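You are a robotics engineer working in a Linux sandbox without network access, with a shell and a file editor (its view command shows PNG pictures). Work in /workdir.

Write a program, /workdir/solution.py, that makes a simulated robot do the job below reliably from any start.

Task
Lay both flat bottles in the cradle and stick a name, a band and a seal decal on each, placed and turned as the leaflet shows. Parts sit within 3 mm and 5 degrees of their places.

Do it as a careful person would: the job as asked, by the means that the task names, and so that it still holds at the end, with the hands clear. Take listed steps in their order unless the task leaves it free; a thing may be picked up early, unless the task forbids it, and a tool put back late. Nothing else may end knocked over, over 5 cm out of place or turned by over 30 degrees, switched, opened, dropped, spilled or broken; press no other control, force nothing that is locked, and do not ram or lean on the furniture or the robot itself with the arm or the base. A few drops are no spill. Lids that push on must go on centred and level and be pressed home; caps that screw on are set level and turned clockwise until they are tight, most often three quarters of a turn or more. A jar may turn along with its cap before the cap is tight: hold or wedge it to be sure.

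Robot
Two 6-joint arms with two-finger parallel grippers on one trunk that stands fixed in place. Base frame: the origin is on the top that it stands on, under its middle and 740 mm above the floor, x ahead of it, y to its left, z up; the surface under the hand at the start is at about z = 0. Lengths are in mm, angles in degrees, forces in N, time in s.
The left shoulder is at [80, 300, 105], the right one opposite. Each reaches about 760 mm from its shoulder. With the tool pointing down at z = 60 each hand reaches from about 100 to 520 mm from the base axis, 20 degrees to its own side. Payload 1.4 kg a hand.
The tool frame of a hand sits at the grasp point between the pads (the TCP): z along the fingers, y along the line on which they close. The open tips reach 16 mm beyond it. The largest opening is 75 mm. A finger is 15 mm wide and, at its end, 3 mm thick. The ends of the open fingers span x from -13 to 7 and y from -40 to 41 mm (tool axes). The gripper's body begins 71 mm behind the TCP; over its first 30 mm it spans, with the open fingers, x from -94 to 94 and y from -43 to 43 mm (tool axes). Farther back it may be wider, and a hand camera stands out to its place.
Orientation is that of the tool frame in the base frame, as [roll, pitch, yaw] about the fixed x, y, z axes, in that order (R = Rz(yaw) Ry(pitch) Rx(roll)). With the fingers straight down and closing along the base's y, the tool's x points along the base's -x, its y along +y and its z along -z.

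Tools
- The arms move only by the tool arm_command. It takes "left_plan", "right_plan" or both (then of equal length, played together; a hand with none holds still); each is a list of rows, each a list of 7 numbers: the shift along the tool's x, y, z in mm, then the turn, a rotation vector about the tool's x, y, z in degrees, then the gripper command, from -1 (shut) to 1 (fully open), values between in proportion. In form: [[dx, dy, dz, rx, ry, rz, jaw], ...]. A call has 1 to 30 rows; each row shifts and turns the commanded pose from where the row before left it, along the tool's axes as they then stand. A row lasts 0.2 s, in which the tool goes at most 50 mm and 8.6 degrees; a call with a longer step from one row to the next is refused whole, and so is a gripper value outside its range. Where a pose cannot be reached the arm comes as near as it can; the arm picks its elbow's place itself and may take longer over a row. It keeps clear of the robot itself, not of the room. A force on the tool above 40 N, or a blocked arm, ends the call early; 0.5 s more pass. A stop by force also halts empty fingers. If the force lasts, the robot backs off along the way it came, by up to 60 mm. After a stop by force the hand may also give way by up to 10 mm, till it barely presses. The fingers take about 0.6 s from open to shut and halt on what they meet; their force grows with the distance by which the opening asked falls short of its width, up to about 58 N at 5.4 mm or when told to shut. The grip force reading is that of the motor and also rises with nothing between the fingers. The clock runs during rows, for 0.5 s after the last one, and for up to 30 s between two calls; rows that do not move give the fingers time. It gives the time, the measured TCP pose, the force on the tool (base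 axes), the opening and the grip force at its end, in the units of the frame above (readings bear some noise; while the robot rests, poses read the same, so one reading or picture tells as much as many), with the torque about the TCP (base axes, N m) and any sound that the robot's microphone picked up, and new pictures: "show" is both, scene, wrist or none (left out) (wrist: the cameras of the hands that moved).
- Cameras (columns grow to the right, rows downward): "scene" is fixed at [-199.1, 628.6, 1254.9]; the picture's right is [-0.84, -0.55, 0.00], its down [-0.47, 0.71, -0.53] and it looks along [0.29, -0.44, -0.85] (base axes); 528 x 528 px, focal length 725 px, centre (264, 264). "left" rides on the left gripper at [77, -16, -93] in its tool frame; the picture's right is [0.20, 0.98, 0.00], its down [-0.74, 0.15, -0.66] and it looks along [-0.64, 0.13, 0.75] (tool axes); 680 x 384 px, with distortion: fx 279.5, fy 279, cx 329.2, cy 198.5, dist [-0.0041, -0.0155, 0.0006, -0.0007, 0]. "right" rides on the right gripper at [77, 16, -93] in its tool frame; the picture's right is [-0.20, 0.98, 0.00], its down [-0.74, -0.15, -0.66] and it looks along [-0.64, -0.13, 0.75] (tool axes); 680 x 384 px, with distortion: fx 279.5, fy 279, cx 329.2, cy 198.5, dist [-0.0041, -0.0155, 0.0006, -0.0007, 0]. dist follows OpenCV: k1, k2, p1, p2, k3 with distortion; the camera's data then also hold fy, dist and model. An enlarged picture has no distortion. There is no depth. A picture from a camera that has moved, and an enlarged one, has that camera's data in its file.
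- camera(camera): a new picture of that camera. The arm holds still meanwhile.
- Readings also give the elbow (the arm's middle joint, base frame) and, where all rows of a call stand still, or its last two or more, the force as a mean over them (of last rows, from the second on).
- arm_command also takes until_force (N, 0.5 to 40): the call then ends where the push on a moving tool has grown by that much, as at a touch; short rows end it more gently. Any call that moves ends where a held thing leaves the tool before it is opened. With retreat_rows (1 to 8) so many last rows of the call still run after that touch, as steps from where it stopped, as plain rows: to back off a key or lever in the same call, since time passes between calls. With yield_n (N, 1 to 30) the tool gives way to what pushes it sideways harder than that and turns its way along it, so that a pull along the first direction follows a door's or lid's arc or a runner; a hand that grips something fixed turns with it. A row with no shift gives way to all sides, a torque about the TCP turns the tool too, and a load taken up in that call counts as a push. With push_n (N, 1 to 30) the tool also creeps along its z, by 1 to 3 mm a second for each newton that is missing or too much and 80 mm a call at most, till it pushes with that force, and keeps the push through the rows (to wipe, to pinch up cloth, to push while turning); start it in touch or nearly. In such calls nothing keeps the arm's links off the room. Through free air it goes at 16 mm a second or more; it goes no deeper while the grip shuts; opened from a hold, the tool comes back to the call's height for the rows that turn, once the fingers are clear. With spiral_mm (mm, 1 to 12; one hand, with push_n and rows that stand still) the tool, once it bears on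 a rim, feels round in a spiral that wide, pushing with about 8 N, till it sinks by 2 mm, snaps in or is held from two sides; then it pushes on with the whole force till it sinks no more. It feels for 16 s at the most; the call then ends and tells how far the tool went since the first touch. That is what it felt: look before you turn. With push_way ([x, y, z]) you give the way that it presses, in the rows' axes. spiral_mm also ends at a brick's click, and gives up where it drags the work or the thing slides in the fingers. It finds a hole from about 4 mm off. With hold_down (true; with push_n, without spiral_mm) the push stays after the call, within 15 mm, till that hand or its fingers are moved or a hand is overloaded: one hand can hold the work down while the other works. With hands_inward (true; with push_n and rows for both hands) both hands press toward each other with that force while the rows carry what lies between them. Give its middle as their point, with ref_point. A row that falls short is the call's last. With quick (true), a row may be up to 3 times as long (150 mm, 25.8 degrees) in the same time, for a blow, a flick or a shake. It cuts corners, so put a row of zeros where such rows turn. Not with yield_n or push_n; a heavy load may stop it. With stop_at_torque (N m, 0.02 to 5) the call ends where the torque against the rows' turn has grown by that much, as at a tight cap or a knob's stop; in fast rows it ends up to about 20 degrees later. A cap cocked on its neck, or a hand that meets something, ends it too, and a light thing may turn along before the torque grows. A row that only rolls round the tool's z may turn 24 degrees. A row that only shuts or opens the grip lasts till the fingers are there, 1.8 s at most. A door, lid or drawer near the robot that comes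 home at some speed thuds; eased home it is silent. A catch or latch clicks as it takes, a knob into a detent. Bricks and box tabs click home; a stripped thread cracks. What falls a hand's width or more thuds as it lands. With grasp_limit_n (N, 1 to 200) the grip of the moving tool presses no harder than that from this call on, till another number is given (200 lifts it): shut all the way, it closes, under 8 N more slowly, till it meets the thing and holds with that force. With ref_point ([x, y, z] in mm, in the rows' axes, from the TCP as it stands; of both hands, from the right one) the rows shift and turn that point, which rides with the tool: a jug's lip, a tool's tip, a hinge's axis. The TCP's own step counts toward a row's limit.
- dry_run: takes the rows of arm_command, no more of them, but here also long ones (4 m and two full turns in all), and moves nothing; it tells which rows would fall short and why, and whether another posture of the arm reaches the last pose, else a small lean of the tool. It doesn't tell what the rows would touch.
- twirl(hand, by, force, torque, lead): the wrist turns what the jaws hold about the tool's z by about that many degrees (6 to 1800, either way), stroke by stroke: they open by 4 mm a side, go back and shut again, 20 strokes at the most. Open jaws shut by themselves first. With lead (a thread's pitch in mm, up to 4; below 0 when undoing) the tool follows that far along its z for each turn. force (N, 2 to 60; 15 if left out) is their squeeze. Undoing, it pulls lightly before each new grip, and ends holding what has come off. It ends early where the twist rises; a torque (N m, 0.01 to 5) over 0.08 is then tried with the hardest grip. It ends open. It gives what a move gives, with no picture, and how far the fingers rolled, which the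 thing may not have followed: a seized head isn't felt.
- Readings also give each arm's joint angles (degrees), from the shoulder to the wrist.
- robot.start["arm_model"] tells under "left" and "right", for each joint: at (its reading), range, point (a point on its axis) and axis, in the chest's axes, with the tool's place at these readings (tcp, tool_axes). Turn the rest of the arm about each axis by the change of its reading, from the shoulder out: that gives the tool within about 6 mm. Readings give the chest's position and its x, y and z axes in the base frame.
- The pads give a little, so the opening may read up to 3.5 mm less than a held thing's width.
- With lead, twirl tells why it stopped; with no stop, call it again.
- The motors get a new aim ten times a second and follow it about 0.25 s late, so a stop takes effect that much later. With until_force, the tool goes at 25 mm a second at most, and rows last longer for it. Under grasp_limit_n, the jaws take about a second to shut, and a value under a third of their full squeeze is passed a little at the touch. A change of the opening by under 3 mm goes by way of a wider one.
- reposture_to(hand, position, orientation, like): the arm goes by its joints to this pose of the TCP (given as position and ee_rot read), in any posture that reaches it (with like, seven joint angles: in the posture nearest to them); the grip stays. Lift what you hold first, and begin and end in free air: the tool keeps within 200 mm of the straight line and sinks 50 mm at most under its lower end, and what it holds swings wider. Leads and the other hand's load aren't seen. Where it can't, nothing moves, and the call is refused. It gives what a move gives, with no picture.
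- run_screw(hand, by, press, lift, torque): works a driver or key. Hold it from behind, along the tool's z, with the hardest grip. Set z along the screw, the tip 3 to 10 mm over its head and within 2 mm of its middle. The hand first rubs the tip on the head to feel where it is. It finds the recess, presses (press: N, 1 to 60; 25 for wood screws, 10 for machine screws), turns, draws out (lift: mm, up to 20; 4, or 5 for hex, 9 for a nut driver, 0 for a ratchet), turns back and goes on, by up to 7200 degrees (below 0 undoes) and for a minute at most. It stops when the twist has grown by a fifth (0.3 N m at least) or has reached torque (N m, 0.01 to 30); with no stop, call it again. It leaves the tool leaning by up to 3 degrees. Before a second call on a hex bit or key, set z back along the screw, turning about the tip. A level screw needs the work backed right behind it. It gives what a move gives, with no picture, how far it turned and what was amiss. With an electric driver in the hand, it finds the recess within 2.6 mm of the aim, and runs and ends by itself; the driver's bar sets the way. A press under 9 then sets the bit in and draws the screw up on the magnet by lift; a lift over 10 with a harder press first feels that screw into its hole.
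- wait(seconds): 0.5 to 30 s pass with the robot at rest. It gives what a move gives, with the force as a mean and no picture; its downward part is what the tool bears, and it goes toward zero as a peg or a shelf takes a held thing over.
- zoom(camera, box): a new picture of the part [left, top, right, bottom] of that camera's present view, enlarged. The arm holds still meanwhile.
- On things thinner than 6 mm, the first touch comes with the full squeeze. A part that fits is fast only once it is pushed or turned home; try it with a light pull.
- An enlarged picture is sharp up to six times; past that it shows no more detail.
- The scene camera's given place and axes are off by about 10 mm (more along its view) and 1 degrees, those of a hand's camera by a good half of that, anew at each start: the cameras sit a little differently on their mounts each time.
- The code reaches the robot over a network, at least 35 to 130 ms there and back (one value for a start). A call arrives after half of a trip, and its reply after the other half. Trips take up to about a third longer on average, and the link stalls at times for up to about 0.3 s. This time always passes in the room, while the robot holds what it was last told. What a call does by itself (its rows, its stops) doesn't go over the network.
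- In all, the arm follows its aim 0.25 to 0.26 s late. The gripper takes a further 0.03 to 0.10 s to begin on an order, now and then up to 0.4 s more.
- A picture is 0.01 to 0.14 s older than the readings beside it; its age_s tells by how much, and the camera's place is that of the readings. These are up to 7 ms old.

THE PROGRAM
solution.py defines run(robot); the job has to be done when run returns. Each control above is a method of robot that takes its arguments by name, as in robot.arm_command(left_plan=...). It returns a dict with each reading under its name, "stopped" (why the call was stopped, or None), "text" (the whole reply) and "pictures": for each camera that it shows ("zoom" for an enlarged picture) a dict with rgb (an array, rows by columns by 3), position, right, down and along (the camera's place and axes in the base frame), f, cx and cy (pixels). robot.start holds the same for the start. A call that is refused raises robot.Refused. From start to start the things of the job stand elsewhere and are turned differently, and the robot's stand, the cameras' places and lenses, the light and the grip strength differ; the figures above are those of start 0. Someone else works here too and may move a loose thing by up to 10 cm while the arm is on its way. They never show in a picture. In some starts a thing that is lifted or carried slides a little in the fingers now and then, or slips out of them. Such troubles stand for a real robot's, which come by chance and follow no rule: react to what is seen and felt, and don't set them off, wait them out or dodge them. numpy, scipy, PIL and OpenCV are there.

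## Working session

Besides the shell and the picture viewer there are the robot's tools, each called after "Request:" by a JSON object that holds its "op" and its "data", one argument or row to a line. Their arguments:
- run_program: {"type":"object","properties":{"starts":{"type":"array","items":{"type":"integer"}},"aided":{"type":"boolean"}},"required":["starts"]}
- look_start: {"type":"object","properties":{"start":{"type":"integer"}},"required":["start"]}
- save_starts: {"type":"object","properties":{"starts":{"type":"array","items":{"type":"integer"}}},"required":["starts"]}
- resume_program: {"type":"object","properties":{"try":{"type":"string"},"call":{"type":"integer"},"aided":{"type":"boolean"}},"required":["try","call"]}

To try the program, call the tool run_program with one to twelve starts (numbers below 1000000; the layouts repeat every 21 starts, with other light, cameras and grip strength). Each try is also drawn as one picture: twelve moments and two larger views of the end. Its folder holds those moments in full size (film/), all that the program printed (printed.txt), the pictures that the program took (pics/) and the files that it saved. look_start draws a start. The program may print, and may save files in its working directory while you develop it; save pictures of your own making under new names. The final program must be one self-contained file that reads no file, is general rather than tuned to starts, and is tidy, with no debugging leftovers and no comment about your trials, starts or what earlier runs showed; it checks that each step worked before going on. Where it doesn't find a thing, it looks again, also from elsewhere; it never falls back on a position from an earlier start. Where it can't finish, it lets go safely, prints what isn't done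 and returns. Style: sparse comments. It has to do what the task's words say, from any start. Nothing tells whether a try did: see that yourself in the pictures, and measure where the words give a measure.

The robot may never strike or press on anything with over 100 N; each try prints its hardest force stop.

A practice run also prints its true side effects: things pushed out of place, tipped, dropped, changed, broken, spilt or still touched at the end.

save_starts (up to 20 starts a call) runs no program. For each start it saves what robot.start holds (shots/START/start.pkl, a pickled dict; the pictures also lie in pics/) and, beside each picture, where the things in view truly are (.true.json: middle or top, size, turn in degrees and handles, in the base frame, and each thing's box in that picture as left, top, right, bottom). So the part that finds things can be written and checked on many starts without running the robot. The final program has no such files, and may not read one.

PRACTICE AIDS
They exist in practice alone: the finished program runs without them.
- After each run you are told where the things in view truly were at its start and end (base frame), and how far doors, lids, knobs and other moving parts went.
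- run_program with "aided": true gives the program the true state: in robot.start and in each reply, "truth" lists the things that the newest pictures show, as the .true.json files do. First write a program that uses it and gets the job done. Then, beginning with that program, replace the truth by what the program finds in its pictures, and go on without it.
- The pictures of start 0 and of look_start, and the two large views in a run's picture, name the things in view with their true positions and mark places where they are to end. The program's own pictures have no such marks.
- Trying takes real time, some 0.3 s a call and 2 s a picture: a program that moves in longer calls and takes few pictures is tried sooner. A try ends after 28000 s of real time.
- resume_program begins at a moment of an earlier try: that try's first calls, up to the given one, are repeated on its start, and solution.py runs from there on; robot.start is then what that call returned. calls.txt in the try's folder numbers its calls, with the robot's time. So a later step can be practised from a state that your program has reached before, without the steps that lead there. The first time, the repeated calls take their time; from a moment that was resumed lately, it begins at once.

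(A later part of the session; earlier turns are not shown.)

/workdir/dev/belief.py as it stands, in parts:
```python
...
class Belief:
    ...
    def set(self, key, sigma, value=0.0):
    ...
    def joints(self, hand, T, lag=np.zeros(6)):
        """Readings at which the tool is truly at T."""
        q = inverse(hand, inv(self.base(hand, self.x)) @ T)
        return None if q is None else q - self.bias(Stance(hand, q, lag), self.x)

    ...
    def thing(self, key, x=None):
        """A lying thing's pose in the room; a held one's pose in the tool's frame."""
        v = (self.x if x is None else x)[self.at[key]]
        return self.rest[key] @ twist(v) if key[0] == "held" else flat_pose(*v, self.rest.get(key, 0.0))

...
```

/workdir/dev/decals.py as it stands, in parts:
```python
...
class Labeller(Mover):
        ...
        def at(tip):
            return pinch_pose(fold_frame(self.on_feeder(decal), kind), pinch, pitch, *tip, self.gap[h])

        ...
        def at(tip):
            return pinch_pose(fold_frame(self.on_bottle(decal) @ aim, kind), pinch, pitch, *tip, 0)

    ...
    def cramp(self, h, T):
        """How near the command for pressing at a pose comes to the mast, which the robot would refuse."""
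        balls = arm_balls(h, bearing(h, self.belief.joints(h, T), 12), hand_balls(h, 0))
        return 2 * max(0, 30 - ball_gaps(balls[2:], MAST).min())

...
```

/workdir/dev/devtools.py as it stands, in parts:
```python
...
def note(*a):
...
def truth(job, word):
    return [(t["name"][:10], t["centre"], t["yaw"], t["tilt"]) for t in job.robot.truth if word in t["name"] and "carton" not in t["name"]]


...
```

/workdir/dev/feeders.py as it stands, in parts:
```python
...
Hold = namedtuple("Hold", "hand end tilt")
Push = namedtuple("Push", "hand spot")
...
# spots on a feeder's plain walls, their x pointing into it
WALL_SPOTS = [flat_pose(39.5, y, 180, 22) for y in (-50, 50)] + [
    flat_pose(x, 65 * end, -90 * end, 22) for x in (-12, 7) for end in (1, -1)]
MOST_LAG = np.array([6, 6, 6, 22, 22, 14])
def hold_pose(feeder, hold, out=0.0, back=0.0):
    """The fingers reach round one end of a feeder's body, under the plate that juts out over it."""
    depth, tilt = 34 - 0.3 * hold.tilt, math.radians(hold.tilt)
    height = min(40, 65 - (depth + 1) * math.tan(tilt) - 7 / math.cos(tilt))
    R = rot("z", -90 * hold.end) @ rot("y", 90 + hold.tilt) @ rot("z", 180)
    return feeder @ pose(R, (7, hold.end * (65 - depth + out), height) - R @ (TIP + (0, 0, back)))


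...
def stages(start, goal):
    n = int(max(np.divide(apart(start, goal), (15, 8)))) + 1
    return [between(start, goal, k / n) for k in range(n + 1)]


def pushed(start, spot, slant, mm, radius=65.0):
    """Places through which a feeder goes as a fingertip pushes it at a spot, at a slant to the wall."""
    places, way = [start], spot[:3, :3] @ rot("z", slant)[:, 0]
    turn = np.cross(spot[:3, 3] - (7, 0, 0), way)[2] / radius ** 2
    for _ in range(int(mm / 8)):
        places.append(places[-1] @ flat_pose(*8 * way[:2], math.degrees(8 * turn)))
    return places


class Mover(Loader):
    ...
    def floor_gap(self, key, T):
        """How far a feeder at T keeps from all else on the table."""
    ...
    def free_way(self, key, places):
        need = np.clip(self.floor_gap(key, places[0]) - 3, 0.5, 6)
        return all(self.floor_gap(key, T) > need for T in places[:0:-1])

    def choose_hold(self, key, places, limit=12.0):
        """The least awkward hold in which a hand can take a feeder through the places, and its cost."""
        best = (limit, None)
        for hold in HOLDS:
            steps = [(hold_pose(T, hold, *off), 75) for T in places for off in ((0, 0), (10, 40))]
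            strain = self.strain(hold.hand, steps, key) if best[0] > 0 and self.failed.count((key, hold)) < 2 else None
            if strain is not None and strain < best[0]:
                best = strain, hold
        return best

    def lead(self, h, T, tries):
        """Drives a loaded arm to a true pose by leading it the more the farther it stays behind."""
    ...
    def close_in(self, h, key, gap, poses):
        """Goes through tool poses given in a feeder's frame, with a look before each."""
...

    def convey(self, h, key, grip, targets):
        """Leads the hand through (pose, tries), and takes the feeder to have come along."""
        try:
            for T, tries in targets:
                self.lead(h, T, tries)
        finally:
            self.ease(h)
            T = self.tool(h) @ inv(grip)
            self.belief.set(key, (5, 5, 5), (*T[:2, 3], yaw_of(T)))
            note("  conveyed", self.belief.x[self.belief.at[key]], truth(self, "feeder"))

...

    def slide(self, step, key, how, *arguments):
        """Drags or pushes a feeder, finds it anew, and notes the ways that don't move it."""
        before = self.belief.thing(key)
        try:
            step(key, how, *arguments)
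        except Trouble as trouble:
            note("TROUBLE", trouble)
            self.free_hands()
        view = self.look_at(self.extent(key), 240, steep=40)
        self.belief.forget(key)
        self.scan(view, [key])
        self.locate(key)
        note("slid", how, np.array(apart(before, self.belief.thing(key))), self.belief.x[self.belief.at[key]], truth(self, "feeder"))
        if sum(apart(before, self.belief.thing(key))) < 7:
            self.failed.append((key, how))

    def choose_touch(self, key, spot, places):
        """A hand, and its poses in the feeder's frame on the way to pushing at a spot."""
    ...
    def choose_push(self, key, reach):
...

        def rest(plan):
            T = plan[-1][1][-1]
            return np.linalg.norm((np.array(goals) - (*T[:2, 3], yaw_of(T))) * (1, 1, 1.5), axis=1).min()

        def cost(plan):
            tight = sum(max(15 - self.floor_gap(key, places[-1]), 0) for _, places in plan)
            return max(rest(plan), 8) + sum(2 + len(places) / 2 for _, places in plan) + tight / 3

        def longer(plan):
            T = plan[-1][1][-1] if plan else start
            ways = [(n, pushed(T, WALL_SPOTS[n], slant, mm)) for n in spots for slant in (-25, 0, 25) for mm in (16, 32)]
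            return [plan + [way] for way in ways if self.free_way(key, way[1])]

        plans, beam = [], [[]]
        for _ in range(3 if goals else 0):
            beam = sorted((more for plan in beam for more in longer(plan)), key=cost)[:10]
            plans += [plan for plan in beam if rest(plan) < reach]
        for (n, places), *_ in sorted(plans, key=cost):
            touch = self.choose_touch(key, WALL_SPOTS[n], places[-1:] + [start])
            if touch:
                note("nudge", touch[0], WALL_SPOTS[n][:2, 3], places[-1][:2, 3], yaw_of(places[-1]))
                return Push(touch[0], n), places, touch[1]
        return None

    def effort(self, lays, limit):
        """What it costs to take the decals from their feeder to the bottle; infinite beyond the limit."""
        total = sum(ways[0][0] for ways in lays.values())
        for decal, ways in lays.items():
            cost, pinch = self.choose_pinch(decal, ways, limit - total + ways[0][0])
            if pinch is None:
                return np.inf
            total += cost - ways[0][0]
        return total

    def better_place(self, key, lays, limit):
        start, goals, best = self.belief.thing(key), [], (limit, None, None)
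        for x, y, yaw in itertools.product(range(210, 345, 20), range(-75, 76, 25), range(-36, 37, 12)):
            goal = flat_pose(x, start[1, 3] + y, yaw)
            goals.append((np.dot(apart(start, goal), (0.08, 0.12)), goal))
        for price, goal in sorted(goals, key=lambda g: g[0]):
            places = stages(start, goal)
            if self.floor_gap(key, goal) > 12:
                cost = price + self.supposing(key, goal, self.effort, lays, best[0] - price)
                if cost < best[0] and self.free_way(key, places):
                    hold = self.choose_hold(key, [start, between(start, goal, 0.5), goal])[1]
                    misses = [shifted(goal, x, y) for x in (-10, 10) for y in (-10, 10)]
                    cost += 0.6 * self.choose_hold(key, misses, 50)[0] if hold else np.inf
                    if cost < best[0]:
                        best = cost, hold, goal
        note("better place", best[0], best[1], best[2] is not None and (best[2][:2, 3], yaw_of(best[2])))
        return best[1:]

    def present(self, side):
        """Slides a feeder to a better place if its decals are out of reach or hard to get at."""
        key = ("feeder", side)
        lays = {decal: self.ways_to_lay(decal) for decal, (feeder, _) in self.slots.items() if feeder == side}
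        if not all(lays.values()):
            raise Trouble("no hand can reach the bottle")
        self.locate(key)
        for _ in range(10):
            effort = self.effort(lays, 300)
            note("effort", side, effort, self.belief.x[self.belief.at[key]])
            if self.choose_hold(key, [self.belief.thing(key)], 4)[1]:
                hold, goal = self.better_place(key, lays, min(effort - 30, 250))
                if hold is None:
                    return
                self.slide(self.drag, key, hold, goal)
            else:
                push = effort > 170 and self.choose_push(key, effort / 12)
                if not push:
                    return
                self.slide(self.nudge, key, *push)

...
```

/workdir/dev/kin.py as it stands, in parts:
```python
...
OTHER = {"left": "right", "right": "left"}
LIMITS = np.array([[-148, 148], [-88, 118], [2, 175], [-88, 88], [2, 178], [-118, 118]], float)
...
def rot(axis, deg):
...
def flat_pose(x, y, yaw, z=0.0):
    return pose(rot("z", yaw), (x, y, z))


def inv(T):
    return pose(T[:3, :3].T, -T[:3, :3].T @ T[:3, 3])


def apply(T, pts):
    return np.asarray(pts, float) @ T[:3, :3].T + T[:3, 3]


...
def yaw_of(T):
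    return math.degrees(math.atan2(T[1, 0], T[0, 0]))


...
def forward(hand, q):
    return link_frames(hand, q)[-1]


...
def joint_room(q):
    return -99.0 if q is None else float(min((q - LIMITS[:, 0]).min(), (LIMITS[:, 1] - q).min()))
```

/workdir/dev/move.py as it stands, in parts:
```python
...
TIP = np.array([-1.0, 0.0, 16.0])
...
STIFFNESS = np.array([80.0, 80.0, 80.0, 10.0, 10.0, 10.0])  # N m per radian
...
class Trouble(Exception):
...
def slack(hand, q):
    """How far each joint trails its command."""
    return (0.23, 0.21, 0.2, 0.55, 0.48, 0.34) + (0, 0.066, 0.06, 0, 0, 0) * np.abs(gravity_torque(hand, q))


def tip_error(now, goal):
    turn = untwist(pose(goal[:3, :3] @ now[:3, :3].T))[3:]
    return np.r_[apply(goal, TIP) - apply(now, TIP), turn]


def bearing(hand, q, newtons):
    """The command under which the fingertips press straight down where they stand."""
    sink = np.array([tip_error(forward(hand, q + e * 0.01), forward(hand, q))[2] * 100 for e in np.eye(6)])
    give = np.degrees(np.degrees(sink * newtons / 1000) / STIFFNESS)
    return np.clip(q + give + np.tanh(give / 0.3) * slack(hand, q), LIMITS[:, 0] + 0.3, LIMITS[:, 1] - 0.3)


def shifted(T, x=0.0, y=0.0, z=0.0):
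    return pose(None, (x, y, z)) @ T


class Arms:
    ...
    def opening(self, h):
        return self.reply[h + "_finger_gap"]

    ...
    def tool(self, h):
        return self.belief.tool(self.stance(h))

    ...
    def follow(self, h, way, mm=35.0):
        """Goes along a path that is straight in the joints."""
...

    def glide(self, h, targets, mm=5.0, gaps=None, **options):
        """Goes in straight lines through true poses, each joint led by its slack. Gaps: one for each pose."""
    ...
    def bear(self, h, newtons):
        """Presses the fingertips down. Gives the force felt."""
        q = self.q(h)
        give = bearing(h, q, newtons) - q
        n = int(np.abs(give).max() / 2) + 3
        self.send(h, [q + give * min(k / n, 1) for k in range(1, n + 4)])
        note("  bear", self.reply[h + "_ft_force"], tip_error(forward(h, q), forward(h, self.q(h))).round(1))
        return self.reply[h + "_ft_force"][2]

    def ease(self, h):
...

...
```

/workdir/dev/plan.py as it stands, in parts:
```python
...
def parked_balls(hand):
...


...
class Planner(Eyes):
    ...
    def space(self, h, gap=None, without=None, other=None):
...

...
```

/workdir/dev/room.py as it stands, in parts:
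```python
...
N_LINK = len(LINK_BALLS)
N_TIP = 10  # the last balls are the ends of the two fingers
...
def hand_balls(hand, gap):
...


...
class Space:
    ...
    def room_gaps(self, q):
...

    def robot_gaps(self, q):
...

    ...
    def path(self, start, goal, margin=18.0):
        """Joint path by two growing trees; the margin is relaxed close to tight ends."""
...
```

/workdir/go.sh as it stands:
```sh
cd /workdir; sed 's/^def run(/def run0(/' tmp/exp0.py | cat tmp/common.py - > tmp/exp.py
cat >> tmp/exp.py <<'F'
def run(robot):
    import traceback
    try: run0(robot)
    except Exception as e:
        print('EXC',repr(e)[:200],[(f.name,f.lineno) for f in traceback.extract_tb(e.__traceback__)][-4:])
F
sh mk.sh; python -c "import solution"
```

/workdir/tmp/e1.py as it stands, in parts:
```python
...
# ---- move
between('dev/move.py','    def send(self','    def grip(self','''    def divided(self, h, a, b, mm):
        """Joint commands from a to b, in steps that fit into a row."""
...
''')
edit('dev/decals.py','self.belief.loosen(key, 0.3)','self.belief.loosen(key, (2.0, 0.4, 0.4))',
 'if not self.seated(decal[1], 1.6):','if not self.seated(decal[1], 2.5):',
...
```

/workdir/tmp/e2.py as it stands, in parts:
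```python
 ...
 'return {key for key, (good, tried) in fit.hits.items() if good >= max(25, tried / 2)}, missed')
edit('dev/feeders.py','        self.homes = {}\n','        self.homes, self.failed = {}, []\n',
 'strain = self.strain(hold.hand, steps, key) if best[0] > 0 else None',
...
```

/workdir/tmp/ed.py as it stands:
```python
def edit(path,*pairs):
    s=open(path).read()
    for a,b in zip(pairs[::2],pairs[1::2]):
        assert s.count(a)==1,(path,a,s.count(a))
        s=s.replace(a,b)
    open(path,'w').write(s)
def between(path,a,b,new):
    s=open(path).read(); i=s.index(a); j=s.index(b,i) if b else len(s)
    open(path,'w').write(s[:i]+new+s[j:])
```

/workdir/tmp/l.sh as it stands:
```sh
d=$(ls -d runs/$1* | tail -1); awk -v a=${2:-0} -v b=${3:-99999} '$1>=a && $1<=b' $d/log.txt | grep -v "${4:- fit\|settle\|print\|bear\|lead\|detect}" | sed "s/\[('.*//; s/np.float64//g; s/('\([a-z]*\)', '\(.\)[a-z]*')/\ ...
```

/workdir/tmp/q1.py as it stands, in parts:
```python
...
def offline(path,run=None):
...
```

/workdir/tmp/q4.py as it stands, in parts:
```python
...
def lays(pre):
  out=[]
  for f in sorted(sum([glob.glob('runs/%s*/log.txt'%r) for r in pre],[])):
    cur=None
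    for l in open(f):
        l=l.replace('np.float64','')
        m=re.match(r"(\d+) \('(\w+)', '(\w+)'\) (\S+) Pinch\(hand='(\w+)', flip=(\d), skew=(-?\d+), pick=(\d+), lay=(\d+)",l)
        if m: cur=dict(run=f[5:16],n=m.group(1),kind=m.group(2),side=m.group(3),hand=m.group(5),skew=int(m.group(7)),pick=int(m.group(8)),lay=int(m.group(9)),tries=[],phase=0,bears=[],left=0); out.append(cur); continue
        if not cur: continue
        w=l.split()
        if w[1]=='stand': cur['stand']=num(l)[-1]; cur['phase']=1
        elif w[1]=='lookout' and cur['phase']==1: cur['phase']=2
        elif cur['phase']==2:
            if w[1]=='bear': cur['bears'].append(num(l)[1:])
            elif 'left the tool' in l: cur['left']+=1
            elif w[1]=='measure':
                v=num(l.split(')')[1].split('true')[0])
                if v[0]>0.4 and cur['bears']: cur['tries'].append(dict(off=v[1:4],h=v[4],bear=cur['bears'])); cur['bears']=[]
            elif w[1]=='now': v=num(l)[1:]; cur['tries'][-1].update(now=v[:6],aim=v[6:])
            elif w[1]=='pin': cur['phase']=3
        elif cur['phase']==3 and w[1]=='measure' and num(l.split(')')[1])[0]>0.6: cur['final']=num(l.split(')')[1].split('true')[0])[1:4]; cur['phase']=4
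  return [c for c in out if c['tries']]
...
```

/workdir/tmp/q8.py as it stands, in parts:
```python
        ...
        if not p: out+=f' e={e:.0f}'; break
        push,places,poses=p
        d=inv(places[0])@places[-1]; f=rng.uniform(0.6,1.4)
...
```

```bash
cd /workdir && sh tmp/l.sh 103 0 999 ' fit\|settle\|print\|bear\|detect\|try' | head -60
```

```text
142 effort left inf [144.82 181.6 0.38]
142 nudge left [ 7. 65.] [156.22 151.76] -11.5401393737403
150 lead [ 0.5 -9. -0.5 0. 0. 0.4] [ 0.2 0.4 0.4 -0.7 -0.6 0.7] [-0.6, 1.0, 1.4]
151 lead [ 0.8 -9. 1. -0.3 -0.5 0.1] [ 0.6 -0.2 0.6 -0.6 -1.1 1. ] [1.1, 2.9, 0.4]
152 lead [ 0.8 -9. 3.9 -2. -0.2 1.4] [ 0.9 -0.7 0.9 -0.2 -3.6 1.7] [1.5, 6.3, 1.7]
153 lead [ 0.8 -9. 3.8 -2.7 0.2 1.7] [ 0.6 -0.5 1.1 0.3 -6.5 1.8] [2.8, 8.8, 1.4]
154 lead [ 0.8 -9. 4. -2.6 0.6 1.2] [ 0.7 -0. 1. 0.9 -9.1 2.1] [1.9, 9.4, 2.1]
155 lead [ 0.4 -9. 4.1 -2.5 0.6 1.1] [ 0.9 0.4 1. 1.6 -11.7 2.4] [0.1, 12.2, 1.2]
156 lead [ 0.5 -9. 3.8 -2.3 0.5 1.1] [ 1.1 0.7 1. 2.2 -14.1 2.8] [-0.8, 15.0, 1.6]
157 lead [-0.6 -9. 0.6 0.3 0.3 0.1] [ 1.3 0.5 0.9 2.4 -13.9 3.1] [-1.1, 12.9, -0.5]
158 lead [ 6.3 -9. -0.8 0.6 -0.4 -3.1] [ 1.8 -0.2 1.3 2.2 -13.5 3.7] [1.8, 15.6, 2.6]
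159 lead [18.2 -8.9 -2.5 1.4 -0.8 -7.9] [ 1. 1.1 -0.2 2. -11.4 2.4] [-0.8, 12.6, 0.1]
160 lead [17.2 -8.9 -2.3 -1. -3.8 -2. ] [ 1.1 0.9 -1.4 -0.5 -12.5 2.5] [-3.1, 13.0, -1.4]
161 lead [16.6 -8.9 -3.7 -0.6 -3. -2.2] [ 1.2 0.2 -1.4 -3.1 -13.2 3.1] [-3.4, 11.9, -0.9]
163 conveyed [147.34 141.24 -12.05] 
168 slid Push(hand='left', spot=4) [44.63 2.5 ] [148.38 137.11 -2.12] 
168 effort left inf [148.38 137.11 -2.12]
168 nudge right [-12. -65.] [139.81 167.8 ] -21.516768808640613
178 lead [-0.4 9. -0.6 0. -0.1 0.2] [ 0.3 0.6 0.5 -0.8 -0.4 0.3] [0.5, 0.4, 0.2]
179 lead [ 1.3 9. 5.1 0.7 -0.5 0.1] [ 0.3 0.4 -0.4 -0.6 -0.1 0.2] [-0.4, -0.6, -0.5]
180 lead [ 1.9 8.9 3.3 1.6 -0.4 0.1] [ 0.3 0.3 -0.9 -1.6 -0.2 0.2] [0.2, -4.5, -0.3]
181 lead [ 2. 8.9 2.9 1.8 -0.6 -0. ] [ 0.3 0.3 -1.3 -3.1 -0.2 0.4] [-0.9, -4.7, -0.4]
182 lead [ 2. 8.9 2.6 1.9 -0.6 -0. ] [ 0.4 0.3 -1.6 -4.8 -0.2 0.5] [-1.0, -6.4, -0.4]
183 lead [ 1.8 8.9 2.6 1.8 -0.7 0.1] [ 0.5 0.2 -1.9 -6.4 -0.1 0.6] [-0.8, -8.2, -0.3]
184 lead [ 2.1 8.9 2.4 1.9 -0.6 0. ] [ 0.5 0.1 -2. -8.2 -0.1 0.7] [-0.6, -9.1, -0.4]
185 lead [ 2.1 8.9 2.1 1.8 -0.6 0.1] [ 0.5 0.1 -2.2 -9.9 -0.1 0.7] [-1.1, -9.6, 0.6]
186 lead [ 2. 8.9 2.1 1.8 -0.6 0.1] [ 0.5 0.1 -2.5 -11.5 -0.1 0.8] [-1.6, -12.0, -0.6]
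187 lead [ 2.2 8.9 1.9 1.7 -0.7 0.2] [ 0.6 0.2 -2.8 -13.1 0. 0.7] [-1.9, -11.8, 0.0]
188 lead [ 2.2 8.9 1.9 1.7 -0.6 0.1] [ 0.6 0.4 -3.2 -14.6 0. 0.7] [-1.8, -13.7, -0.1]
189 lead [-12.2 9.5 -0.2 -0.6 1.3 -5.6] [ 0.4 0.3 -3.1 -13.6 -0.8 1.5] [-2.0, -13.9, -0.7]
190 lead [-15.4 9.6 -0.7 -0.7 1.9 -8.3] [ 1. 0.6 -3.3 -12.5 -1.2 2.9] [0.0, -14.0, -0.9]
191 lead [-6.7 9.3 -2.5 -0.3 2.6 -4.7] [ 1.4 0.9 -3. -12.1 -2.2 2.4] [1.7, -14.6, 1.4]
192 lead [-5.5 9.2 -3.9 0.3 0.3 -6. ] [ 1. 1.2 -2.4 -13.2 -2.4 2.4] [-0.2, -15.8, 2.8]
193 lead [-4. 9.2 -5.2 -0.5 -0.1 -7.3] [ 1. 1.7 -2.1 -13.5 -1.5 2.2] [0.3, -16.0, 4.9]
195 conveyed [137.03 186.25 -18.03] 
200 slid Push(hand='right', spot=3) [49.27 15.91] [138.11 185.3 -18.03] 
200 effort left inf [138.11 185.3 -18.03]
200 nudge left [ 7. 65.] [139.5 153.39] -29.95320732598402
209 lead [-2.4 -8.7 -0.3 -0.3 -0.4 0.2] [ 0.2 0.4 0.2 -0.9 -0.3 0.4] [-1.0, 0.0, 0.4]
210 lead [-4.4 -8. 0.5 -0.6 0.3 -0. ] [ 0.3 0. 0.6 -0.4 -0.7 0.3] [0.9, 2.2, -0.2]
211 lead [-9.1 -6.5 4.5 -1.7 1.9 0.2] [ 0.3 -0.3 0.9 2.1 -1.7 0.3] [2.3, 4.1, 0.1]
212 lead [-8.7 -6.6 4.4 -1.8 1.9 -0.2] [ 0.5 -0.3 1. 4.6 -2.7 0.1] [2.4, 3.5, 0.7]
213 lead [-7.5 -7. 3.5 -1.9 1.8 -0.2] [ 0.6 -0.1 1.2 6.6 -3.8 -0.1] [2.6, 6.0, -0.5]
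214 lead [-5.8 -7.6 3.5 -2. 1.4 0. ] [ 0.9 0.1 1.4 8.2 -5.3 0.1] [2.8, 7.7, 0.0]
215 lead [-5.3 -7.8 3.6 -2. 1.2 -0. ] [ 1.3 0.2 1.6 9.7 -6.7 0.2] [3.8, 9.5, -0.5]
216 lead [-4.8 -7.9 3.8 -2.1 1.1 0.2] [ 1.6 0.2 1.8 11.2 -8.5 0.3] [4.1, 11.4, -0.6]
217 lead [-3. -8.5 2. -1.8 0.3 0.3] [ 1.3 0.3 2.1 11.7 -10. 0. ] [4.4, 12.3, 0.0]
218 lead [ 15.1 -14.4 -5. 1.4 -2.1 -6.1] [ 0.9 0.2 2.1 9.4 -8.9 -0.2] [6.5, 13.0, 0.4]
219 lead [ 6. -11.4 -0.5 0. -2.2 -4.8] [ 1.5 0.9 1.2 7.2 -9.4 0.5] [3.5, 11.7, 0.4]
220 lead [-2.2 -8.8 1.3 -0.5 -0.6 -1.8] [ 1.6 0.7 1.1 7. -9.9 0.2] [3.7, 10.9, 0.2]
221 lead [ 7.6 -11.9 -1.5 0.9 -0.5 -5.9] [ 1.3 0. 1.3 6.9 -9. 0.2] [5.0, 9.4, -0.2]
222 lead [ 1.6 -10. 1.2 -1.4 -0.4 -1.7] [ 1.2 0.9 0.8 6. -10.4 0.2] [2.8, 11.0, -0.4]
224 conveyed [134.51 147. -29.99] 
229 slid Push(hand='left', spot=4) [42.83 4.79] [123.06 145.2 -22.82] 
229 effort left inf [123.06 145.2 -22.82]
229 nudge right [-12. -65.] [123.13 161.19] -32.521182701682974
237 lead [ 2.7 8.6 -0.6 0.2 -0.1 0.1] [-0.1 0.6 0.6 -1. -0.3 -0.3] [0.1, -0.6, 0.5]
238 lead [ 2.4 8.7 7. 0.9 -0.1 0. ] [-0.2 0.7 -1. -0.4 -0.3 -0.4] [-0.7, -1.4, 0.2]
239 lead [ 3.4 8.3 3.6 1.4 -0.1 -0.1] [-0.3 0.4 -1.1 -1.3 -0.3 -0.4] [-2.5, -3.4, -1.5]
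240 lead [ 3.4 8.3 3.2 1.9 -0.2 -0.1] [-0.6 0.4 -1.4 -2.8 -0.3 -0.7] [-2.0, -4.5, -1.2]
```

```bash
cd /workdir && sh tmp/l.sh 103 229 999 ' fit\|settle\|print\|bear\|detect\|try\|lead' | head -60
```

```text
229 slid Push(hand='left', spot=4) [42.83 4.79] [123.06 145.2 -22.82] 
229 effort left inf [123.06 145.2 -22.82]
229 nudge right [-12. -65.] [123.13 161.19] -32.521182701682974
252 conveyed [138.56 169.83 -26.08] 
257 slid Push(hand='right', spot=3) [28.53 0.48] [132.44 172.15 -23.31] 
257 effort left inf [132.44 172.15 -23.31]
257 nudge left [ 7. 65.] [132.49 156.16] -29.268014145157082
275 conveyed [117.91 151.22 -23.55] 
280 slid Push(hand='left', spot=4) [26.92 0.33] [120.6 147.97 -22.98] 
280 effort left inf [120.6 147.97 -22.98]
280 nudge right [-12. -65.] [120.71 163.96] -32.6736386860178
303 conveyed [136.46 172.32 -25.87] 
308 slid Push(hand='right', spot=3) [27.34 0.41] [131.07 173.23 -23.38] 
308 effort left inf [131.07 173.23 -23.38]
308 nudge left [ 7. 65.] [131.11 157.23] -29.34517849483927
327 conveyed [118.09 155.39 -23.05] 
332 slid Push(hand='left', spot=4) [24.18 0.22] [121.04 151.22 -23.16] 
332 effort left inf [121.04 151.22 -23.16]
332 nudge right [-12. -65.] [121.21 167.21] -32.858631772312506
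355 conveyed [132.11 183.6 -30.12] 
360 slid Push(hand='right', spot=3) [33.06 4.26] [129.55 183.18 -27.42] 
360 effort left inf [129.55 183.18 -27.42]
360 nudge left [ 7. 65.] [128.46 167.22] -33.38509409466437
380 conveyed [112.61 163.29 -27.2 ] 
385 slid Push(hand='left', spot=4) [27.49 0.41] [114.33 160.28 -27.01] 
385 effort left inf [114.33 160.28 -27.01]
385 nudge right [-12. -65.] [121.86 174.4 ] -31.136743525041826
409 conveyed [128.63 191.12 -29.23] 
414 slid Push(hand='right', spot=3) [31.43 4.98] [131.73 186.45 -31.99] 
415 CHECKPOINT left 415 t 683.4
417 astray feeder-l 1.0781915235068122
435 conveyed [161.76 185.18 -14.55] 
441 slid Hold(hand='left', end=1, tilt=65) [28.23 17.28] [159.79 184.82 -14.71] 
441 astray feeder-l 0.5021510737400642
```

```bash
cd /workdir && cat > tmp/q10.py <<'E'
import sys; sys.path.insert(0,'tmp')
from q1 import *
E=offline('runs/101_start72/bottles.pkl'); key=('feeder','left'); h='left'; B=E.belief
for place in ((145,181.6,0.4),(148,137,-2),(138,185,-18),(123,145,-23),(132,172,-23),(131.7,186,-32),(114,160,-27),(120,150,-35),(140,140,-22),(100,160,-45)):
    T=flat_pose(*place); B.x[B.at[key]]=place; out=''
    for tilt in (45,55,65):
      for off in ((0,0),(10,40)):
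        P=hold_pose(T,Hold(h,1,tilt),*off); q=B.joints(h,P)
        sp=E.space(h,75,key,parked_balls(OTHER[h])); g=sp.robot_gaps(q); r=sp.room_gaps(q)[:-N_TIP]
        out+=f' | j{joint_room(q):.0f}({np.argmin(np.minimum(q-LIMITS[:,0],LIMITS[:,1]-q))}) rob{g.min():.0f}({g.argmin()+2})'
    print(place,round(E.floor_gap(key,T)),out)
print(hand_balls('left',75)[np.array([36,38,40,42,44,46,48])-N_LINK])
E
python tmp/q10.py; for r in runs/0[7-9]*/log.txt runs/10*/log.txt; do grep -h "effort\|slid Push" $r | sed 's/np.float64//g' | grep -B1 "slid Push" | sed 's/\[(.*//' | awk '/effort/{sub(/.*\[/,"[");p=$0} /slid/{print p, $3,$4,$5,$6,$7,$8,$9,$10,$11,$12}'; done | cut -c1-120
```

```text
(145, 181.6, 0.4) 13  | j21(2) rob-13(42) | j12(3) rob-18(46) | j20(2) rob-11(40) | j12(3) rob-17(42) | j19(2) rob-10(40) | j14(3) rob-16(40)
(148, 137, -2) 12  | j16(2) rob8(36) | j15(3) rob-12(40) | j17(2) rob10(24) | j16(3) rob-9(40) | j17(2) rob9(36) | j18(3) rob-8(38)
(138, 185, -18) 2  | j23(3) rob7(42) | j12(3) rob17(46) | j25(3) rob7(42) | j14(3) rob15(46) | j26(2) rob8(42) | j18(3) rob12(46)
(123, 145, -23) 6  | j25(2) rob16(42) | j15(3) rob15(42) | j25(2) rob19(42) | j17(3) rob15(42) | j23(2) rob20(40) | j20(3) rob17(42)
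(132, 172, -23) 9  | j24(3) rob12(42) | j13(3) rob21(46) | j26(3) rob13(42) | j15(3) rob19(46) | j26(2) rob15(42) | j18(3) rob17(42)
(131.7, 186, -32) 4  | j21(3) rob26(42) | j11(3) rob39(52) | j25(3) rob24(42) | j14(3) rob38(50) | j29(3) rob24(42) | j18(3) rob33(46)
(114, 160, -27) 6  | j25(3) rob7(42) | j13(3) rob13(46) | j26(2) rob8(42) | j15(3) rob12(46) | j24(2) rob11(42) | j18(3) rob10(42)
(120, 150, -35) 6  | j25(3) rob31(42) | j14(3) rob39(46) | j28(3) rob31(42) | j17(3) rob37(46) | j29(2) rob33(42) | j21(3) rob35(42)
(140, 140, -22) 7  | j28(2) rob31(42) | j16(3) rob30(42) | j27(2) rob33(42) | j19(3) rob31(42) | j26(2) rob35(40) | j22(3) rob32(42)
(100, 160, -45) 5  | j23(3) rob23(56) | j12(3) rob39(50) | j26(3) rob26(42) | j15(3) rob36(46) | j30(2) rob26(42) | j19(3) rob33(46)
[[-75.   47.5 -64.   11. ]
 [-52.   47.5 -58.   13. ]
 [-28.   47.5 -60.   13. ]
 [ -3.   47.5 -60.   12. ]
 [-28.   45.5 -43.   13. ]
 [ -3.   45.5 -43.   11. ]
 [-18.   42.5 -26.   10. ]]
[ 185.72 -183.01   -9.52] Push(hand='right', spot=7) [0.42 0.05] [ 185.31 -183.06 -9.56]  
[ 185.31 -183.06   -9.56] Push(hand='right', spot=7) [0.22 0.05] [ 185.46 -182.9 -9.52]  
[ 185.46 -182.9    -9.52] Push(hand='left', spot=2) [9.7 7.35] [ 179.71 -190.72 -2.16]  
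[ 179.71 -190.72   -2.16] Push(hand='right', spot=7) [0.44 0.04] [ 179.37 -190.44 -2.2 ] 
[ 179.37 -190.44   -2.2 ] Push(hand='right', spot=5) [21.83 7.01] [ 182.26 -168.81 4.81]  
[168.71 161.18   8.73] Push(hand='left', spot=0) [21.75 15.57] [146.96 161.5 -6.83]   
[146.96 161.5   -6.83] Push(hand='left', spot=0) [29.14 17.6 ] [125.65 181.37 -24.44]  
[125.65 181.37 -24.44] Push(hand='left', spot=4) [36.53 11.09] [107.18 149.85 -35.53]   
[107.18 149.85 -35.53] Push(hand='right', spot=0) [20.75 14.47] [ 93.04 165.03 -50. ] 
[ 93.04 165.03 -50.  ] Push(hand='left', spot=6) [1.44 0.22] [ 92.46 163.72 -49.78]  
[ 92.46 163.72 -49.78] Push(hand='left', spot=6) [0.27 0.01] [ 92.63 163.92 -49.77]  
[ 92.63 163.92 -49.77] Push(hand='left', spot=6) [0.47 0.09] [ 92.25 164.21 -49.86]  
[ 92.25 164.21 -49.86] Push(hand='left', spot=4) [21.31 8.59] [ 74.65 152.2 -58.45]  
[169.1  161.99   8.75] Push(hand='left', spot=0) [29.13 23.14] [140.01 163.41 -14.39]   
[140.01 163.41 -14.39] Push(hand='left', spot=4) [23.02 7.96] [138.64 140.43 -22.35]   
[ 163.97 -209.08    1.64] Push(hand='right', spot=5) [44.13 11.67] [ 160.55 -165.08 13.31]  
[ 160.55 -165.08   13.31] Push(hand='left', spot=2) [41.46 12.3 ] [ 167.56 -205.95 25.62] 
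[144.81 181.67   0.4 ] Push(hand='left', spot=0) [28.76 8.97] [125.11 202.62 -8.57]   
[ 186.09 -182.75   -9.38] Push(hand='right', spot=5) [23.42 8.36] [ 194.72 -160.98 -1.02]  
[144.82 181.6    0.38] Push(hand='left', spot=4) [44.63 2.5 ] [148.38 137.11 -2.12]  
[148.38 137.11  -2.12] Push(hand='right', spot=3) [49.27 15.91] [138.11 185.3 -18.03]   
[138.11 185.3  -18.03] Push(hand='left', spot=4) [42.83 4.79] [123.06 145.2 -22.82]   
[123.06 145.2  -22.82] Push(hand='right', spot=3) [28.53 0.48] [132.44 172.15 -23.31]   
[132.44 172.15 -23.31] Push(hand='left', spot=4) [26.92 0.33] [120.6 147.97 -22.98]   
[120.6  147.97 -22.98] Push(hand='right', spot=3) [27.34 0.41] [131.07 173.23 -23.38]   
[131.07 173.23 -23.38] Push(hand='left', spot=4) [24.18 0.22] [121.04 151.22 -23.16]   
[121.04 151.22 -23.16] Push(hand='right', spot=3) [33.06 4.26] [129.55 183.18 -27.42]   
[129.55 183.18 -27.42] Push(hand='left', spot=4) [27.49 0.41] [114.33 160.28 -27.01]   
[114.33 160.28 -27.01] Push(hand='right', spot=3) [31.43 4.98] [131.73 186.45 -31.99]   
```

```bash
cd /workdir && grep -n "bearing(" dev/*.py | grep -v arm0 && python - <<'E'
import sys; sys.path.insert(0,'tmp')
from ed import *
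between('dev/move.py','def bearing(','def shifted(','''def bearing(hand, q, force):
    """The command under which the fingertips push with a force where they stand."""
    J = np.array([tip_error(forward(hand, q), forward(hand, q + e * 0.01))[:3] * 100 for e in np.eye(6)])
    give = np.degrees(np.degrees(J @ force / 1000) / STIFFNESS)
    return np.clip(q + give + np.tanh(give / 0.3) * slack(hand, q), LIMITS[:, 0] + 0.3, LIMITS[:, 1] - 0.3)


''')
edit('dev/move.py','bearing(h, q, newtons) - q','bearing(h, q, (0, 0, -newtons)) - q')
edit('dev/decals.py','self.belief.joints(h, T), 12)','self.belief.joints(h, T), (0, 0, -12))')
f='dev/feeders.py'
between(f,"    def convey(self","    def slide(self",'''    def relax(self, h, key, grip):
        """Takes the load off the hand, and takes the feeder to have come along with it."""
        self.ease(h)
        T = self.tool(h) @ inv(grip)
        self.belief.set(key, (5, 5, 5), (*T[:2, 3], yaw_of(T)))
        note("  conveyed", self.belief.x[self.belief.at[key]], truth(self, "feeder"))

    def drag(self, key, hold, goal):
        """The arm bends under the load, so the hand is led on a little beyond each place."""
        h, poses = hold.hand, [hold_pose(np.eye(4), hold, *off) for off in ((10, 40), (10, 0), (0, 0))]
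        self.close_in(h, key, 75, poses)
        start, grip = self.belief.thing(key), poses[2]
        try:
            self.grip(h, 0, grasp_limit_n=200)
            if not 60 < self.opening(h) < 71:
                raise Trouble("the feeder wasn't grasped")
            grip = inv(start) @ self.tool(h)
            way = [T @ grip for T in stages(start, goal)]
            run = (way[-1] - way[0])[:3, 3]
            for T in way[1:]:
                self.lead(h, shifted(T, *run * 4 / max(np.linalg.norm(run), 10) + (0, 0, 3)), 5 if T is way[-1] else 2)
        finally:
            self.relax(h, key, grip)
            self.grip(h, 75)
            self.glide(h, [self.tool(h) @ inv(poses[2]) @ T for T in poses[1::-1]], 5)

    def nudge(self, key, push, slant, mm, poses):
        """Pushes at a slant to the wall, ever harder until the feeder slides."""
        h, spot, newtons, gone = push.hand, WALL_SPOTS[push.spot], 2.5, 0.0
        self.close_in(h, key, 0, poses[:2])
        places, flex = pushed(self.belief.thing(key), spot, slant, mm), 2 + 7 * self.failed.count((key, push))
        tips = np.array([apply(T @ poses[2], TIP)[:2] for T in places])
        run = tips[-1] - tips[0]
        try:
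            for n in range(22):
                tip = apply(self.tool(h), TIP)[:2]
                k = int(np.argmin(np.linalg.norm(tips - tip, axis=1)))
                before, gone = gone, (tip - tips[0]) @ run / np.linalg.norm(run)
                note("   push", n, round(gone), k, (tip - tips[k]).round(), newtons, self.reply[h + "_ft_force"], tip_error(self.tool(h), places[k] @ poses[2])[2:].round(1))
                if gone > np.linalg.norm(run) + flex - 3 or np.linalg.norm(tip - tips[k]) > 18 + flex:
                    break
                newtons = min(newtons + 1.5 * (gone - before < 3), 21)
                force = newtons * (places[k] @ spot)[:3, :3] @ rot("z", slant * min(n / 2, 1))[:, 0]
                q = self.belief.joints(h, shifted(places[k] @ poses[2], *tip - tips[k]))
                if not self.follow(h, [self.cmd[h], bearing(h, q, force)], 6):
                    raise Trouble("the feeder doesn't slide")
        finally:
            self.relax(h, key, poses[2])
            self.glide(h, [self.tool(h) @ inv(poses[2]) @ T for T in poses[1::-1]], 5)

''')
between(f,"        def rest(plan):","    def effort(",'''        def rest(plan):
            T = plan[-1][0][-1]
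            return np.linalg.norm((np.array(goals) - (*T[:2, 3], yaw_of(T))) * (1, 1, 1.5), axis=1).min()

        def cost(plan):
            tight = sum(max(15 - self.floor_gap(key, places[-1]), 0) for places, *_ in plan)
            return max(rest(plan), 8) + sum(2 + len(places) / 2 for places, *_ in plan) + tight / 3

        def longer(plan):
            T = plan[-1][0][-1] if plan else start
            ways = [(pushed(T, WALL_SPOTS[n], slant, mm), n, slant, mm)
                    for n, slant, mm in itertools.product(spots, (-25, 0, 25), (16, 32))]
            return [plan + [way] for way in ways if self.free_way(key, way[0])]

        plans, beam = [], [[]]
        for _ in range(3 if goals else 0):
            beam = sorted((more for plan in beam for more in longer(plan)), key=cost)[:10]
            plans += [plan for plan in beam if rest(plan) < reach]
        for (places, n, slant, mm), *_ in sorted(plans, key=cost):
            touch = self.choose_touch(key, WALL_SPOTS[n], places[-1:] + [start])
            if touch:
                note("nudge", touch[0], WALL_SPOTS[n][:2, 3], slant, mm, places[-1][:2, 3], yaw_of(places[-1]))
                return Push(touch[0], n), slant, mm, touch[1]
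        return None

''')
edit(f,'def better_place(self, key, lays, limit):','def better_place(self, key, lays, limit, strain):',
'[start, between(start, goal, 0.5), goal])[1]\n                    misses','[start, between(start, goal, 0.5), goal], strain)[1]\n                    misses',
'''        for _ in range(10):
            effort''','''        for tries in range(10):
            effort''','self.choose_hold(key, [self.belief.thing(key)], 4)[1]:','self.choose_hold(key, [self.belief.thing(key)], 4 + 2.5 * tries)[1]:',
'min(effort - 30, 250))','min(effort - 30, 250), 12 + 2.5 * tries)','def choose_hold(self, key, places, limit=12.0):','def choose_hold(self, key, places, limit):',
'flat_pose(39.5, y, 180, 22) for y in (-50, 50)','flat_pose(39.5, y, 180, 22) for y in (-47, 47)')
edit('tmp/q8.py','push,places,poses=p','push,slant,mm,poses=p; places=pushed(B.thing(key),WALL_SPOTS[push.spot],slant,mm)')
E
sh go.sh
```

```text
dev/decals.py:179:        balls = arm_balls(h, bearing(h, self.belief.joints(h, T), 12), hand_balls(h, 0))
dev/move.py:36:def bearing(hand, q, newtons):
dev/move.py:182:        give = bearing(h, q, newtons) - q
```

Request:
{"op": "resume_program", "data": {
  "try": "101_start72",
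  "call": 138,
  "aided": true
}}

```text
start 72: the program ran to its end; ended at 377 s after 98 calls; force stops 0; side effects: none; picture: runs/104_start72/film.png
truly, at the start (base frame, mm): flat red bottle middle [248.0, 301.0, 17.0], turned -88.0 degrees; band decal middle [121.0, 226.0, 75.0], turned -2.0 degrees; name decal middle [125.0, 185.0, 75.0], turned -92.0 degrees; blue seal decal middle [118.0, 140.0, 75.0], turned -2.0 degrees; flat red bottle middle [318.0, -441.0, 17.0], turned -92.0 degrees; band decal middle [278.0, -254.0, 75.0], turned -17.0 degrees; name decal middle [272.0, -295.0, 75.0], turned -107.0 degrees; green seal decal middle [253.0, -336.0, 75.0], turned -17.0 degrees; decal feeder middle [302.0, -307.0, 38.0], turned -107.0 degrees; name decal carton middle [560.0, -390.0, 35.0], turned -87.0 degrees; decal feeder middle [158.0, 181.0, 38.0], turned -92.0 degrees; leaflet middle [530.0, -30.0, 133.0], turned -88.0 degrees; seal decal carton middle [550.0, -565.0, 35.0], turned -95.0 degrees
truly, at the end (base frame, mm): flat red bottle middle [169.0, 8.0, 43.0], turned -90.0 degrees; band decal middle [122.0, 226.0, 75.0], turned -3.0 degrees; name decal middle [126.0, 185.0, 75.0], turned -93.0 degrees; blue seal decal middle [117.0, 140.0, 75.0], turned -3.0 degrees; flat red bottle middle [169.0, -128.0, 43.0], turned -90.0 degrees; name decal middle [272.0, -295.0, 75.0], turned -107.0 degrees; green seal decal middle [253.0, -336.0, 75.0], turned -17.0 degrees; decal feeder middle [158.0, 180.0, 38.0], turned -93.0 degrees; decal squeegee middle [315.0, -60.0, 30.0], turned -90.0 degrees; decal feeder middle [302.0, -307.0, 38.0], turned -107.0 degrees; leaflet middle [530.0, -30.0, 133.0], turned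 -88.0 degrees; seal decal carton middle [550.0, -565.0, 35.0], turned -95.0 degrees; name decal carton middle [560.0, -390.0, 35.0], turned -87.0 degrees
True
```

```bash
cd /workdir && sh tmp/l.sh 104 0 999 ' fit\|settle\|print\|bear\|detect\|try\|lead' | head -70
```

```text
142 effort left inf [144.81 181.71 0.38]
142 nudge left [ 7. 65.] 25 32 [156.21 151.86] -11.541908885529187
150 push 0 -7 0 [-1. 8.] 2.5 [0.3, 0.7, 0.3] [-0.7 0. -0.1 0.3]
151 push 1 -2 0 [1. 3.] 4.0 [1.1, 3.2, 0.6] [-2.8 1.8 -0.1 -1. ]
152 push 2 0 0 [3. 2.] 4.0 [0.7, 5.1, 0.2] [-0.6 0.9 0.3 -0.3]
153 push 3 2 0 [6. 2.] 5.5 [-1.9, 5.2, 0.2] [ 1. 0.4 0.8 -0.2]
154 push 4 6 1 [5. 9.] 7.0 [-2.2, 5.7, -1.2] [ 1. 0.1 1.9 -3.2]
155 push 5 11 1 [12. 9.] 7.0 [-2.4, 6.3, -1.2] [ 1.2 -0.2 2.1 -0.7]
156 push 6 15 1 [19. 9.] 7.0 [-2.2, 5.3, -1.1] [ 1. -0.1 2.1 -0.7]
157 conveyed [169.15 184.83 -2.14] 
162 slid Push(hand='left', spot=4) [1.06 0.25] [144.08 180.95 0.12] 
162 effort left inf [144.08 180.95 0.12]
162 nudge left [ 7. 65.] 25 32 [155.35 151.06] -11.796280666168336
169 push 0 -7 0 [0. 9.] 2.5 [-0.4, 0.4, 1.2] [-0.5 -0.3 -0.2 0.2]
170 push 1 -1 0 [1. 3.] 4.0 [-0.3, 3.0, -0.2] [-3.3 1.7 -0.2 -0.9]
171 push 2 1 0 [3. 2.] 4.0 [1.4, 5.3, 1.2] [-0.9 0.8 0.4 -0.3]
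172 push 3 3 0 [7. 2.] 5.5 [-2.3, 4.9, -0.1] [ 0.6 0.5 1.3 -0.4]
173 push 4 8 1 [8. 9.] 7.0 [-2.6, 5.4, -0.2] [ 0.7 0.3 2.2 -3.1]
174 push 5 12 1 [15. 9.] 7.0 [-2.5, 6.3, -0.2] [ 1.3 -0.1 2.1 -0.8]
175 push 6 17 2 [15. 17.] 7.0 [-2.2, 7.3, 0.7] [ 1.5 0.1 2.2 -3.6]
176 push 7 38 3 [24. 10.] 7.0 [-1.8, -0.1, 0.1] [-3.2 4.3 3.3 -5.4]
177 push 8 64 4 [34. -2.] 7.0 [-1.1, 0.1, 0.2] [-7.1 5.7 3.3 -6.2]
178 conveyed [198.86 145.79 -5.21] 
193 slid Push(hand='left', spot=4) [1.46 0.02] [144.99 182.09 0.11] 
193 effort left inf [144.99 182.09 0.11]
193 nudge left [ 7. 65.] 25 32 [156.25 152.19] -11.813115562155371
200 push 0 -7 0 [-0. 9.] 2.5 [0.4, 0.6, 0.7] [-0.6 -0.2 0.1 0.3]
201 push 1 -1 0 [1. 2.] 4.0 [-0.8, 4.0, -0.3] [-2.9 1.6 -0.1 -0.7]
202 push 2 0 0 [2. 2.] 4.0 [1.0, 6.3, 1.4] [-1.3 0.9 0.1 -0.6]
203 push 3 3 0 [6. 1.] 5.5 [-1.9, 5.5, -0.1] [ 0.4 0.5 1.1 -0.4]
204 push 4 7 1 [5. 9.] 7.0 [-2.2, 5.6, 0.2] [ 1. 0.3 2. -3.5]
205 push 5 11 1 [12. 8.] 7.0 [-2.3, 7.5, 0.8] [ 1.8 0.2 2. -0.8]
206 push 6 16 2 [13. 16.] 7.0 [-2.1, 6.6, -0.6] [ 1.5 0.2 2.3 -3.4]
207 push 7 21 2 [21. 16.] 7.0 [-2.5, 7.0, -0.6] [ 1.8 -0.4 2.4 -0.8]
208 push 8 45 4 [25. 15.] 7.0 [-1.4, -1.0, 0.1] [-5.9 5.1 3.1 -9.3]
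209 push 9 71 4 [41. -6.] 7.0 [-0.4, 0.8, -0.3] [-5.5 5.4 3.5 -3.5]
210 conveyed [202.91 143.19 -8. ] 
215 slid Push(hand='left', spot=4) [0.6 0.02] [145.55 181.88 0.09] 
215 effort left inf [145.55 181.88 0.09]
215 nudge left [ 39.5 -47. ] 25 16 [130.74 175.89] -12.132068770006926
222 push 0 -7 0 [ 8. -0.] 2.5 [0.1, 1.1, 0.5] [-1.2 0. 0. 0.2]
223 push 1 -2 0 [ 3. -1.] 4.0 [3.1, -0.3, 0.3] [-1.6 0.3 -1.3 0. ]
224 push 2 -1 0 [ 3. -4.] 4.0 [5.9, -1.0, 0.4] [ 0.6 0.4 -0.8 -0.2]
225 push 3 3 0 [ 3. -10.] 5.5 [5.3, 0.6, -1.1] [ 1.9 1.4 -0.6 -0.9]
226 push 4 5 0 [ 3. -16.] 5.5 [5.1, 0.8, 0.7] [ 1.3 1.8 -0.3 -0.9]
227 push 5 22 1 [ 3. -20.] 7.0 [2.3, 0.3, -0.7] [-4.9 2.7 -3.2 -7.3]
228 conveyed [133.78 152.15 1.53] 
233 slid Push(hand='left', spot=0) [0.85 0.01] [144.71 182.02 0.08] 
233 effort left inf [144.71 182.02 0.08]
234 CHECKPOINT left 234 t 375.1
236 astray feeder-l 0.014258738715013427
```

```bash
cd /workdir && python - <<'E'
import sys; sys.path.insert(0,'tmp')
from ed import *
f='dev/feeders.py'
edit(f,'for x in (-12, 7) for end','for x in (-13, 7, 27) for end',
'''def pushed(start, spot, slant, mm, radius=65.0):
    """Places through which a feeder goes as a fingertip pushes it at a spot, at a slant to the wall."""
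    places, way = [start], spot[:3, :3] @ rot("z", slant)[:, 0]
''','''def pushed(start, spot, mm, radius=65.0):
    """Places through which a feeder goes as a fingertip pushes square on its wall at a spot."""
    places, way = [start], spot[:3, 0]
''','def nudge(self, key, push, slant, mm, poses):','def nudge(self, key, push, mm, poses):',
'Pushes at a slant to the wall, ever harder until the feeder slides.','Pushes square on the wall, ever harder until the feeder slides.',
'spot, slant, mm), 2 + 7','spot, mm), 2 + 7',
'''force = newtons * (places[k] @ spot)[:3, :3] @ rot("z", slant * min(n / 2, 1))[:, 0]''','''force = newtons * (places[k] @ spot)[:3, 0]''',
'''            ways = [(pushed(T, WALL_SPOTS[n], slant, mm), n, slant, mm)
                    for n, slant, mm in itertools.product(spots, (-25, 0, 25), (16, 32))]
''','''            ways = [(pushed(T, WALL_SPOTS[n], mm), n, mm) for n in spots for mm in (16, 24, 32, 40)]
''','for (places, n, slant, mm), *_','for (places, n, mm), *_','[:2, 3], slant, mm, places','[:2, 3], mm, places','Push(touch[0], n), slant, mm,','Push(touch[0], n), mm,')
edit('tmp/q8.py','push,slant,mm,poses=p; places=pushed(B.thing(key),WALL_SPOTS[push.spot],slant,mm)','push,mm,poses=p; places=pushed(B.thing(key),WALL_SPOTS[push.spot],mm)')
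E
sh go.sh
```

```text
(no output)
```

Request:
{"op": "resume_program", "data": {
  "try": "101_start72",
  "call": 138,
  "aided": true
}}

```text
start 72: the program ran to its end; ended at 514 s after 182 calls; force stops 0; side effects: none; picture: runs/105_start72/film.png
truly, at the start (base frame, mm): flat red bottle middle [248.0, 301.0, 17.0], turned -88.0 degrees; band decal middle [121.0, 226.0, 75.0], turned -2.0 degrees; name decal middle [125.0, 185.0, 75.0], turned -92.0 degrees; blue seal decal middle [118.0, 140.0, 75.0], turned -2.0 degrees; flat red bottle middle [318.0, -441.0, 17.0], turned -92.0 degrees; band decal middle [278.0, -254.0, 75.0], turned -17.0 degrees; name decal middle [272.0, -295.0, 75.0], turned -107.0 degrees; green seal decal middle [253.0, -336.0, 75.0], turned -17.0 degrees; decal feeder middle [302.0, -307.0, 38.0], turned -107.0 degrees; name decal carton middle [560.0, -390.0, 35.0], turned -87.0 degrees; decal feeder middle [158.0, 181.0, 38.0], turned -92.0 degrees; leaflet middle [530.0, -30.0, 133.0], turned -88.0 degrees; seal decal carton middle [550.0, -565.0, 35.0], turned -95.0 degrees
truly, at the end (base frame, mm): flat red bottle middle [169.0, 8.0, 43.0], turned -90.0 degrees; band decal middle [164.0, 224.0, 75.0], turned -19.0 degrees; name decal middle [156.0, 183.0, 75.0], turned -109.0 degrees; blue seal decal middle [136.0, 143.0, 75.0], turned -19.0 degrees; flat red bottle middle [169.0, -128.0, 43.0], turned -90.0 degrees; name decal middle [272.0, -295.0, 75.0], turned -107.0 degrees; green seal decal middle [253.0, -336.0, 75.0], turned -17.0 degrees; decal feeder middle [186.0, 170.0, 38.0], turned -109.0 degrees; decal feeder middle [302.0, -307.0, 38.0], turned -107.0 degrees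; leaflet middle [530.0, -30.0, 133.0], turned -88.0 degrees; seal decal carton middle [550.0, -565.0, 35.0], turned -95.0 degrees; name decal carton middle [560.0, -390.0, 35.0], turned -87.0 degrees
312 TROUBLE the feeder doesn't slide
True
```

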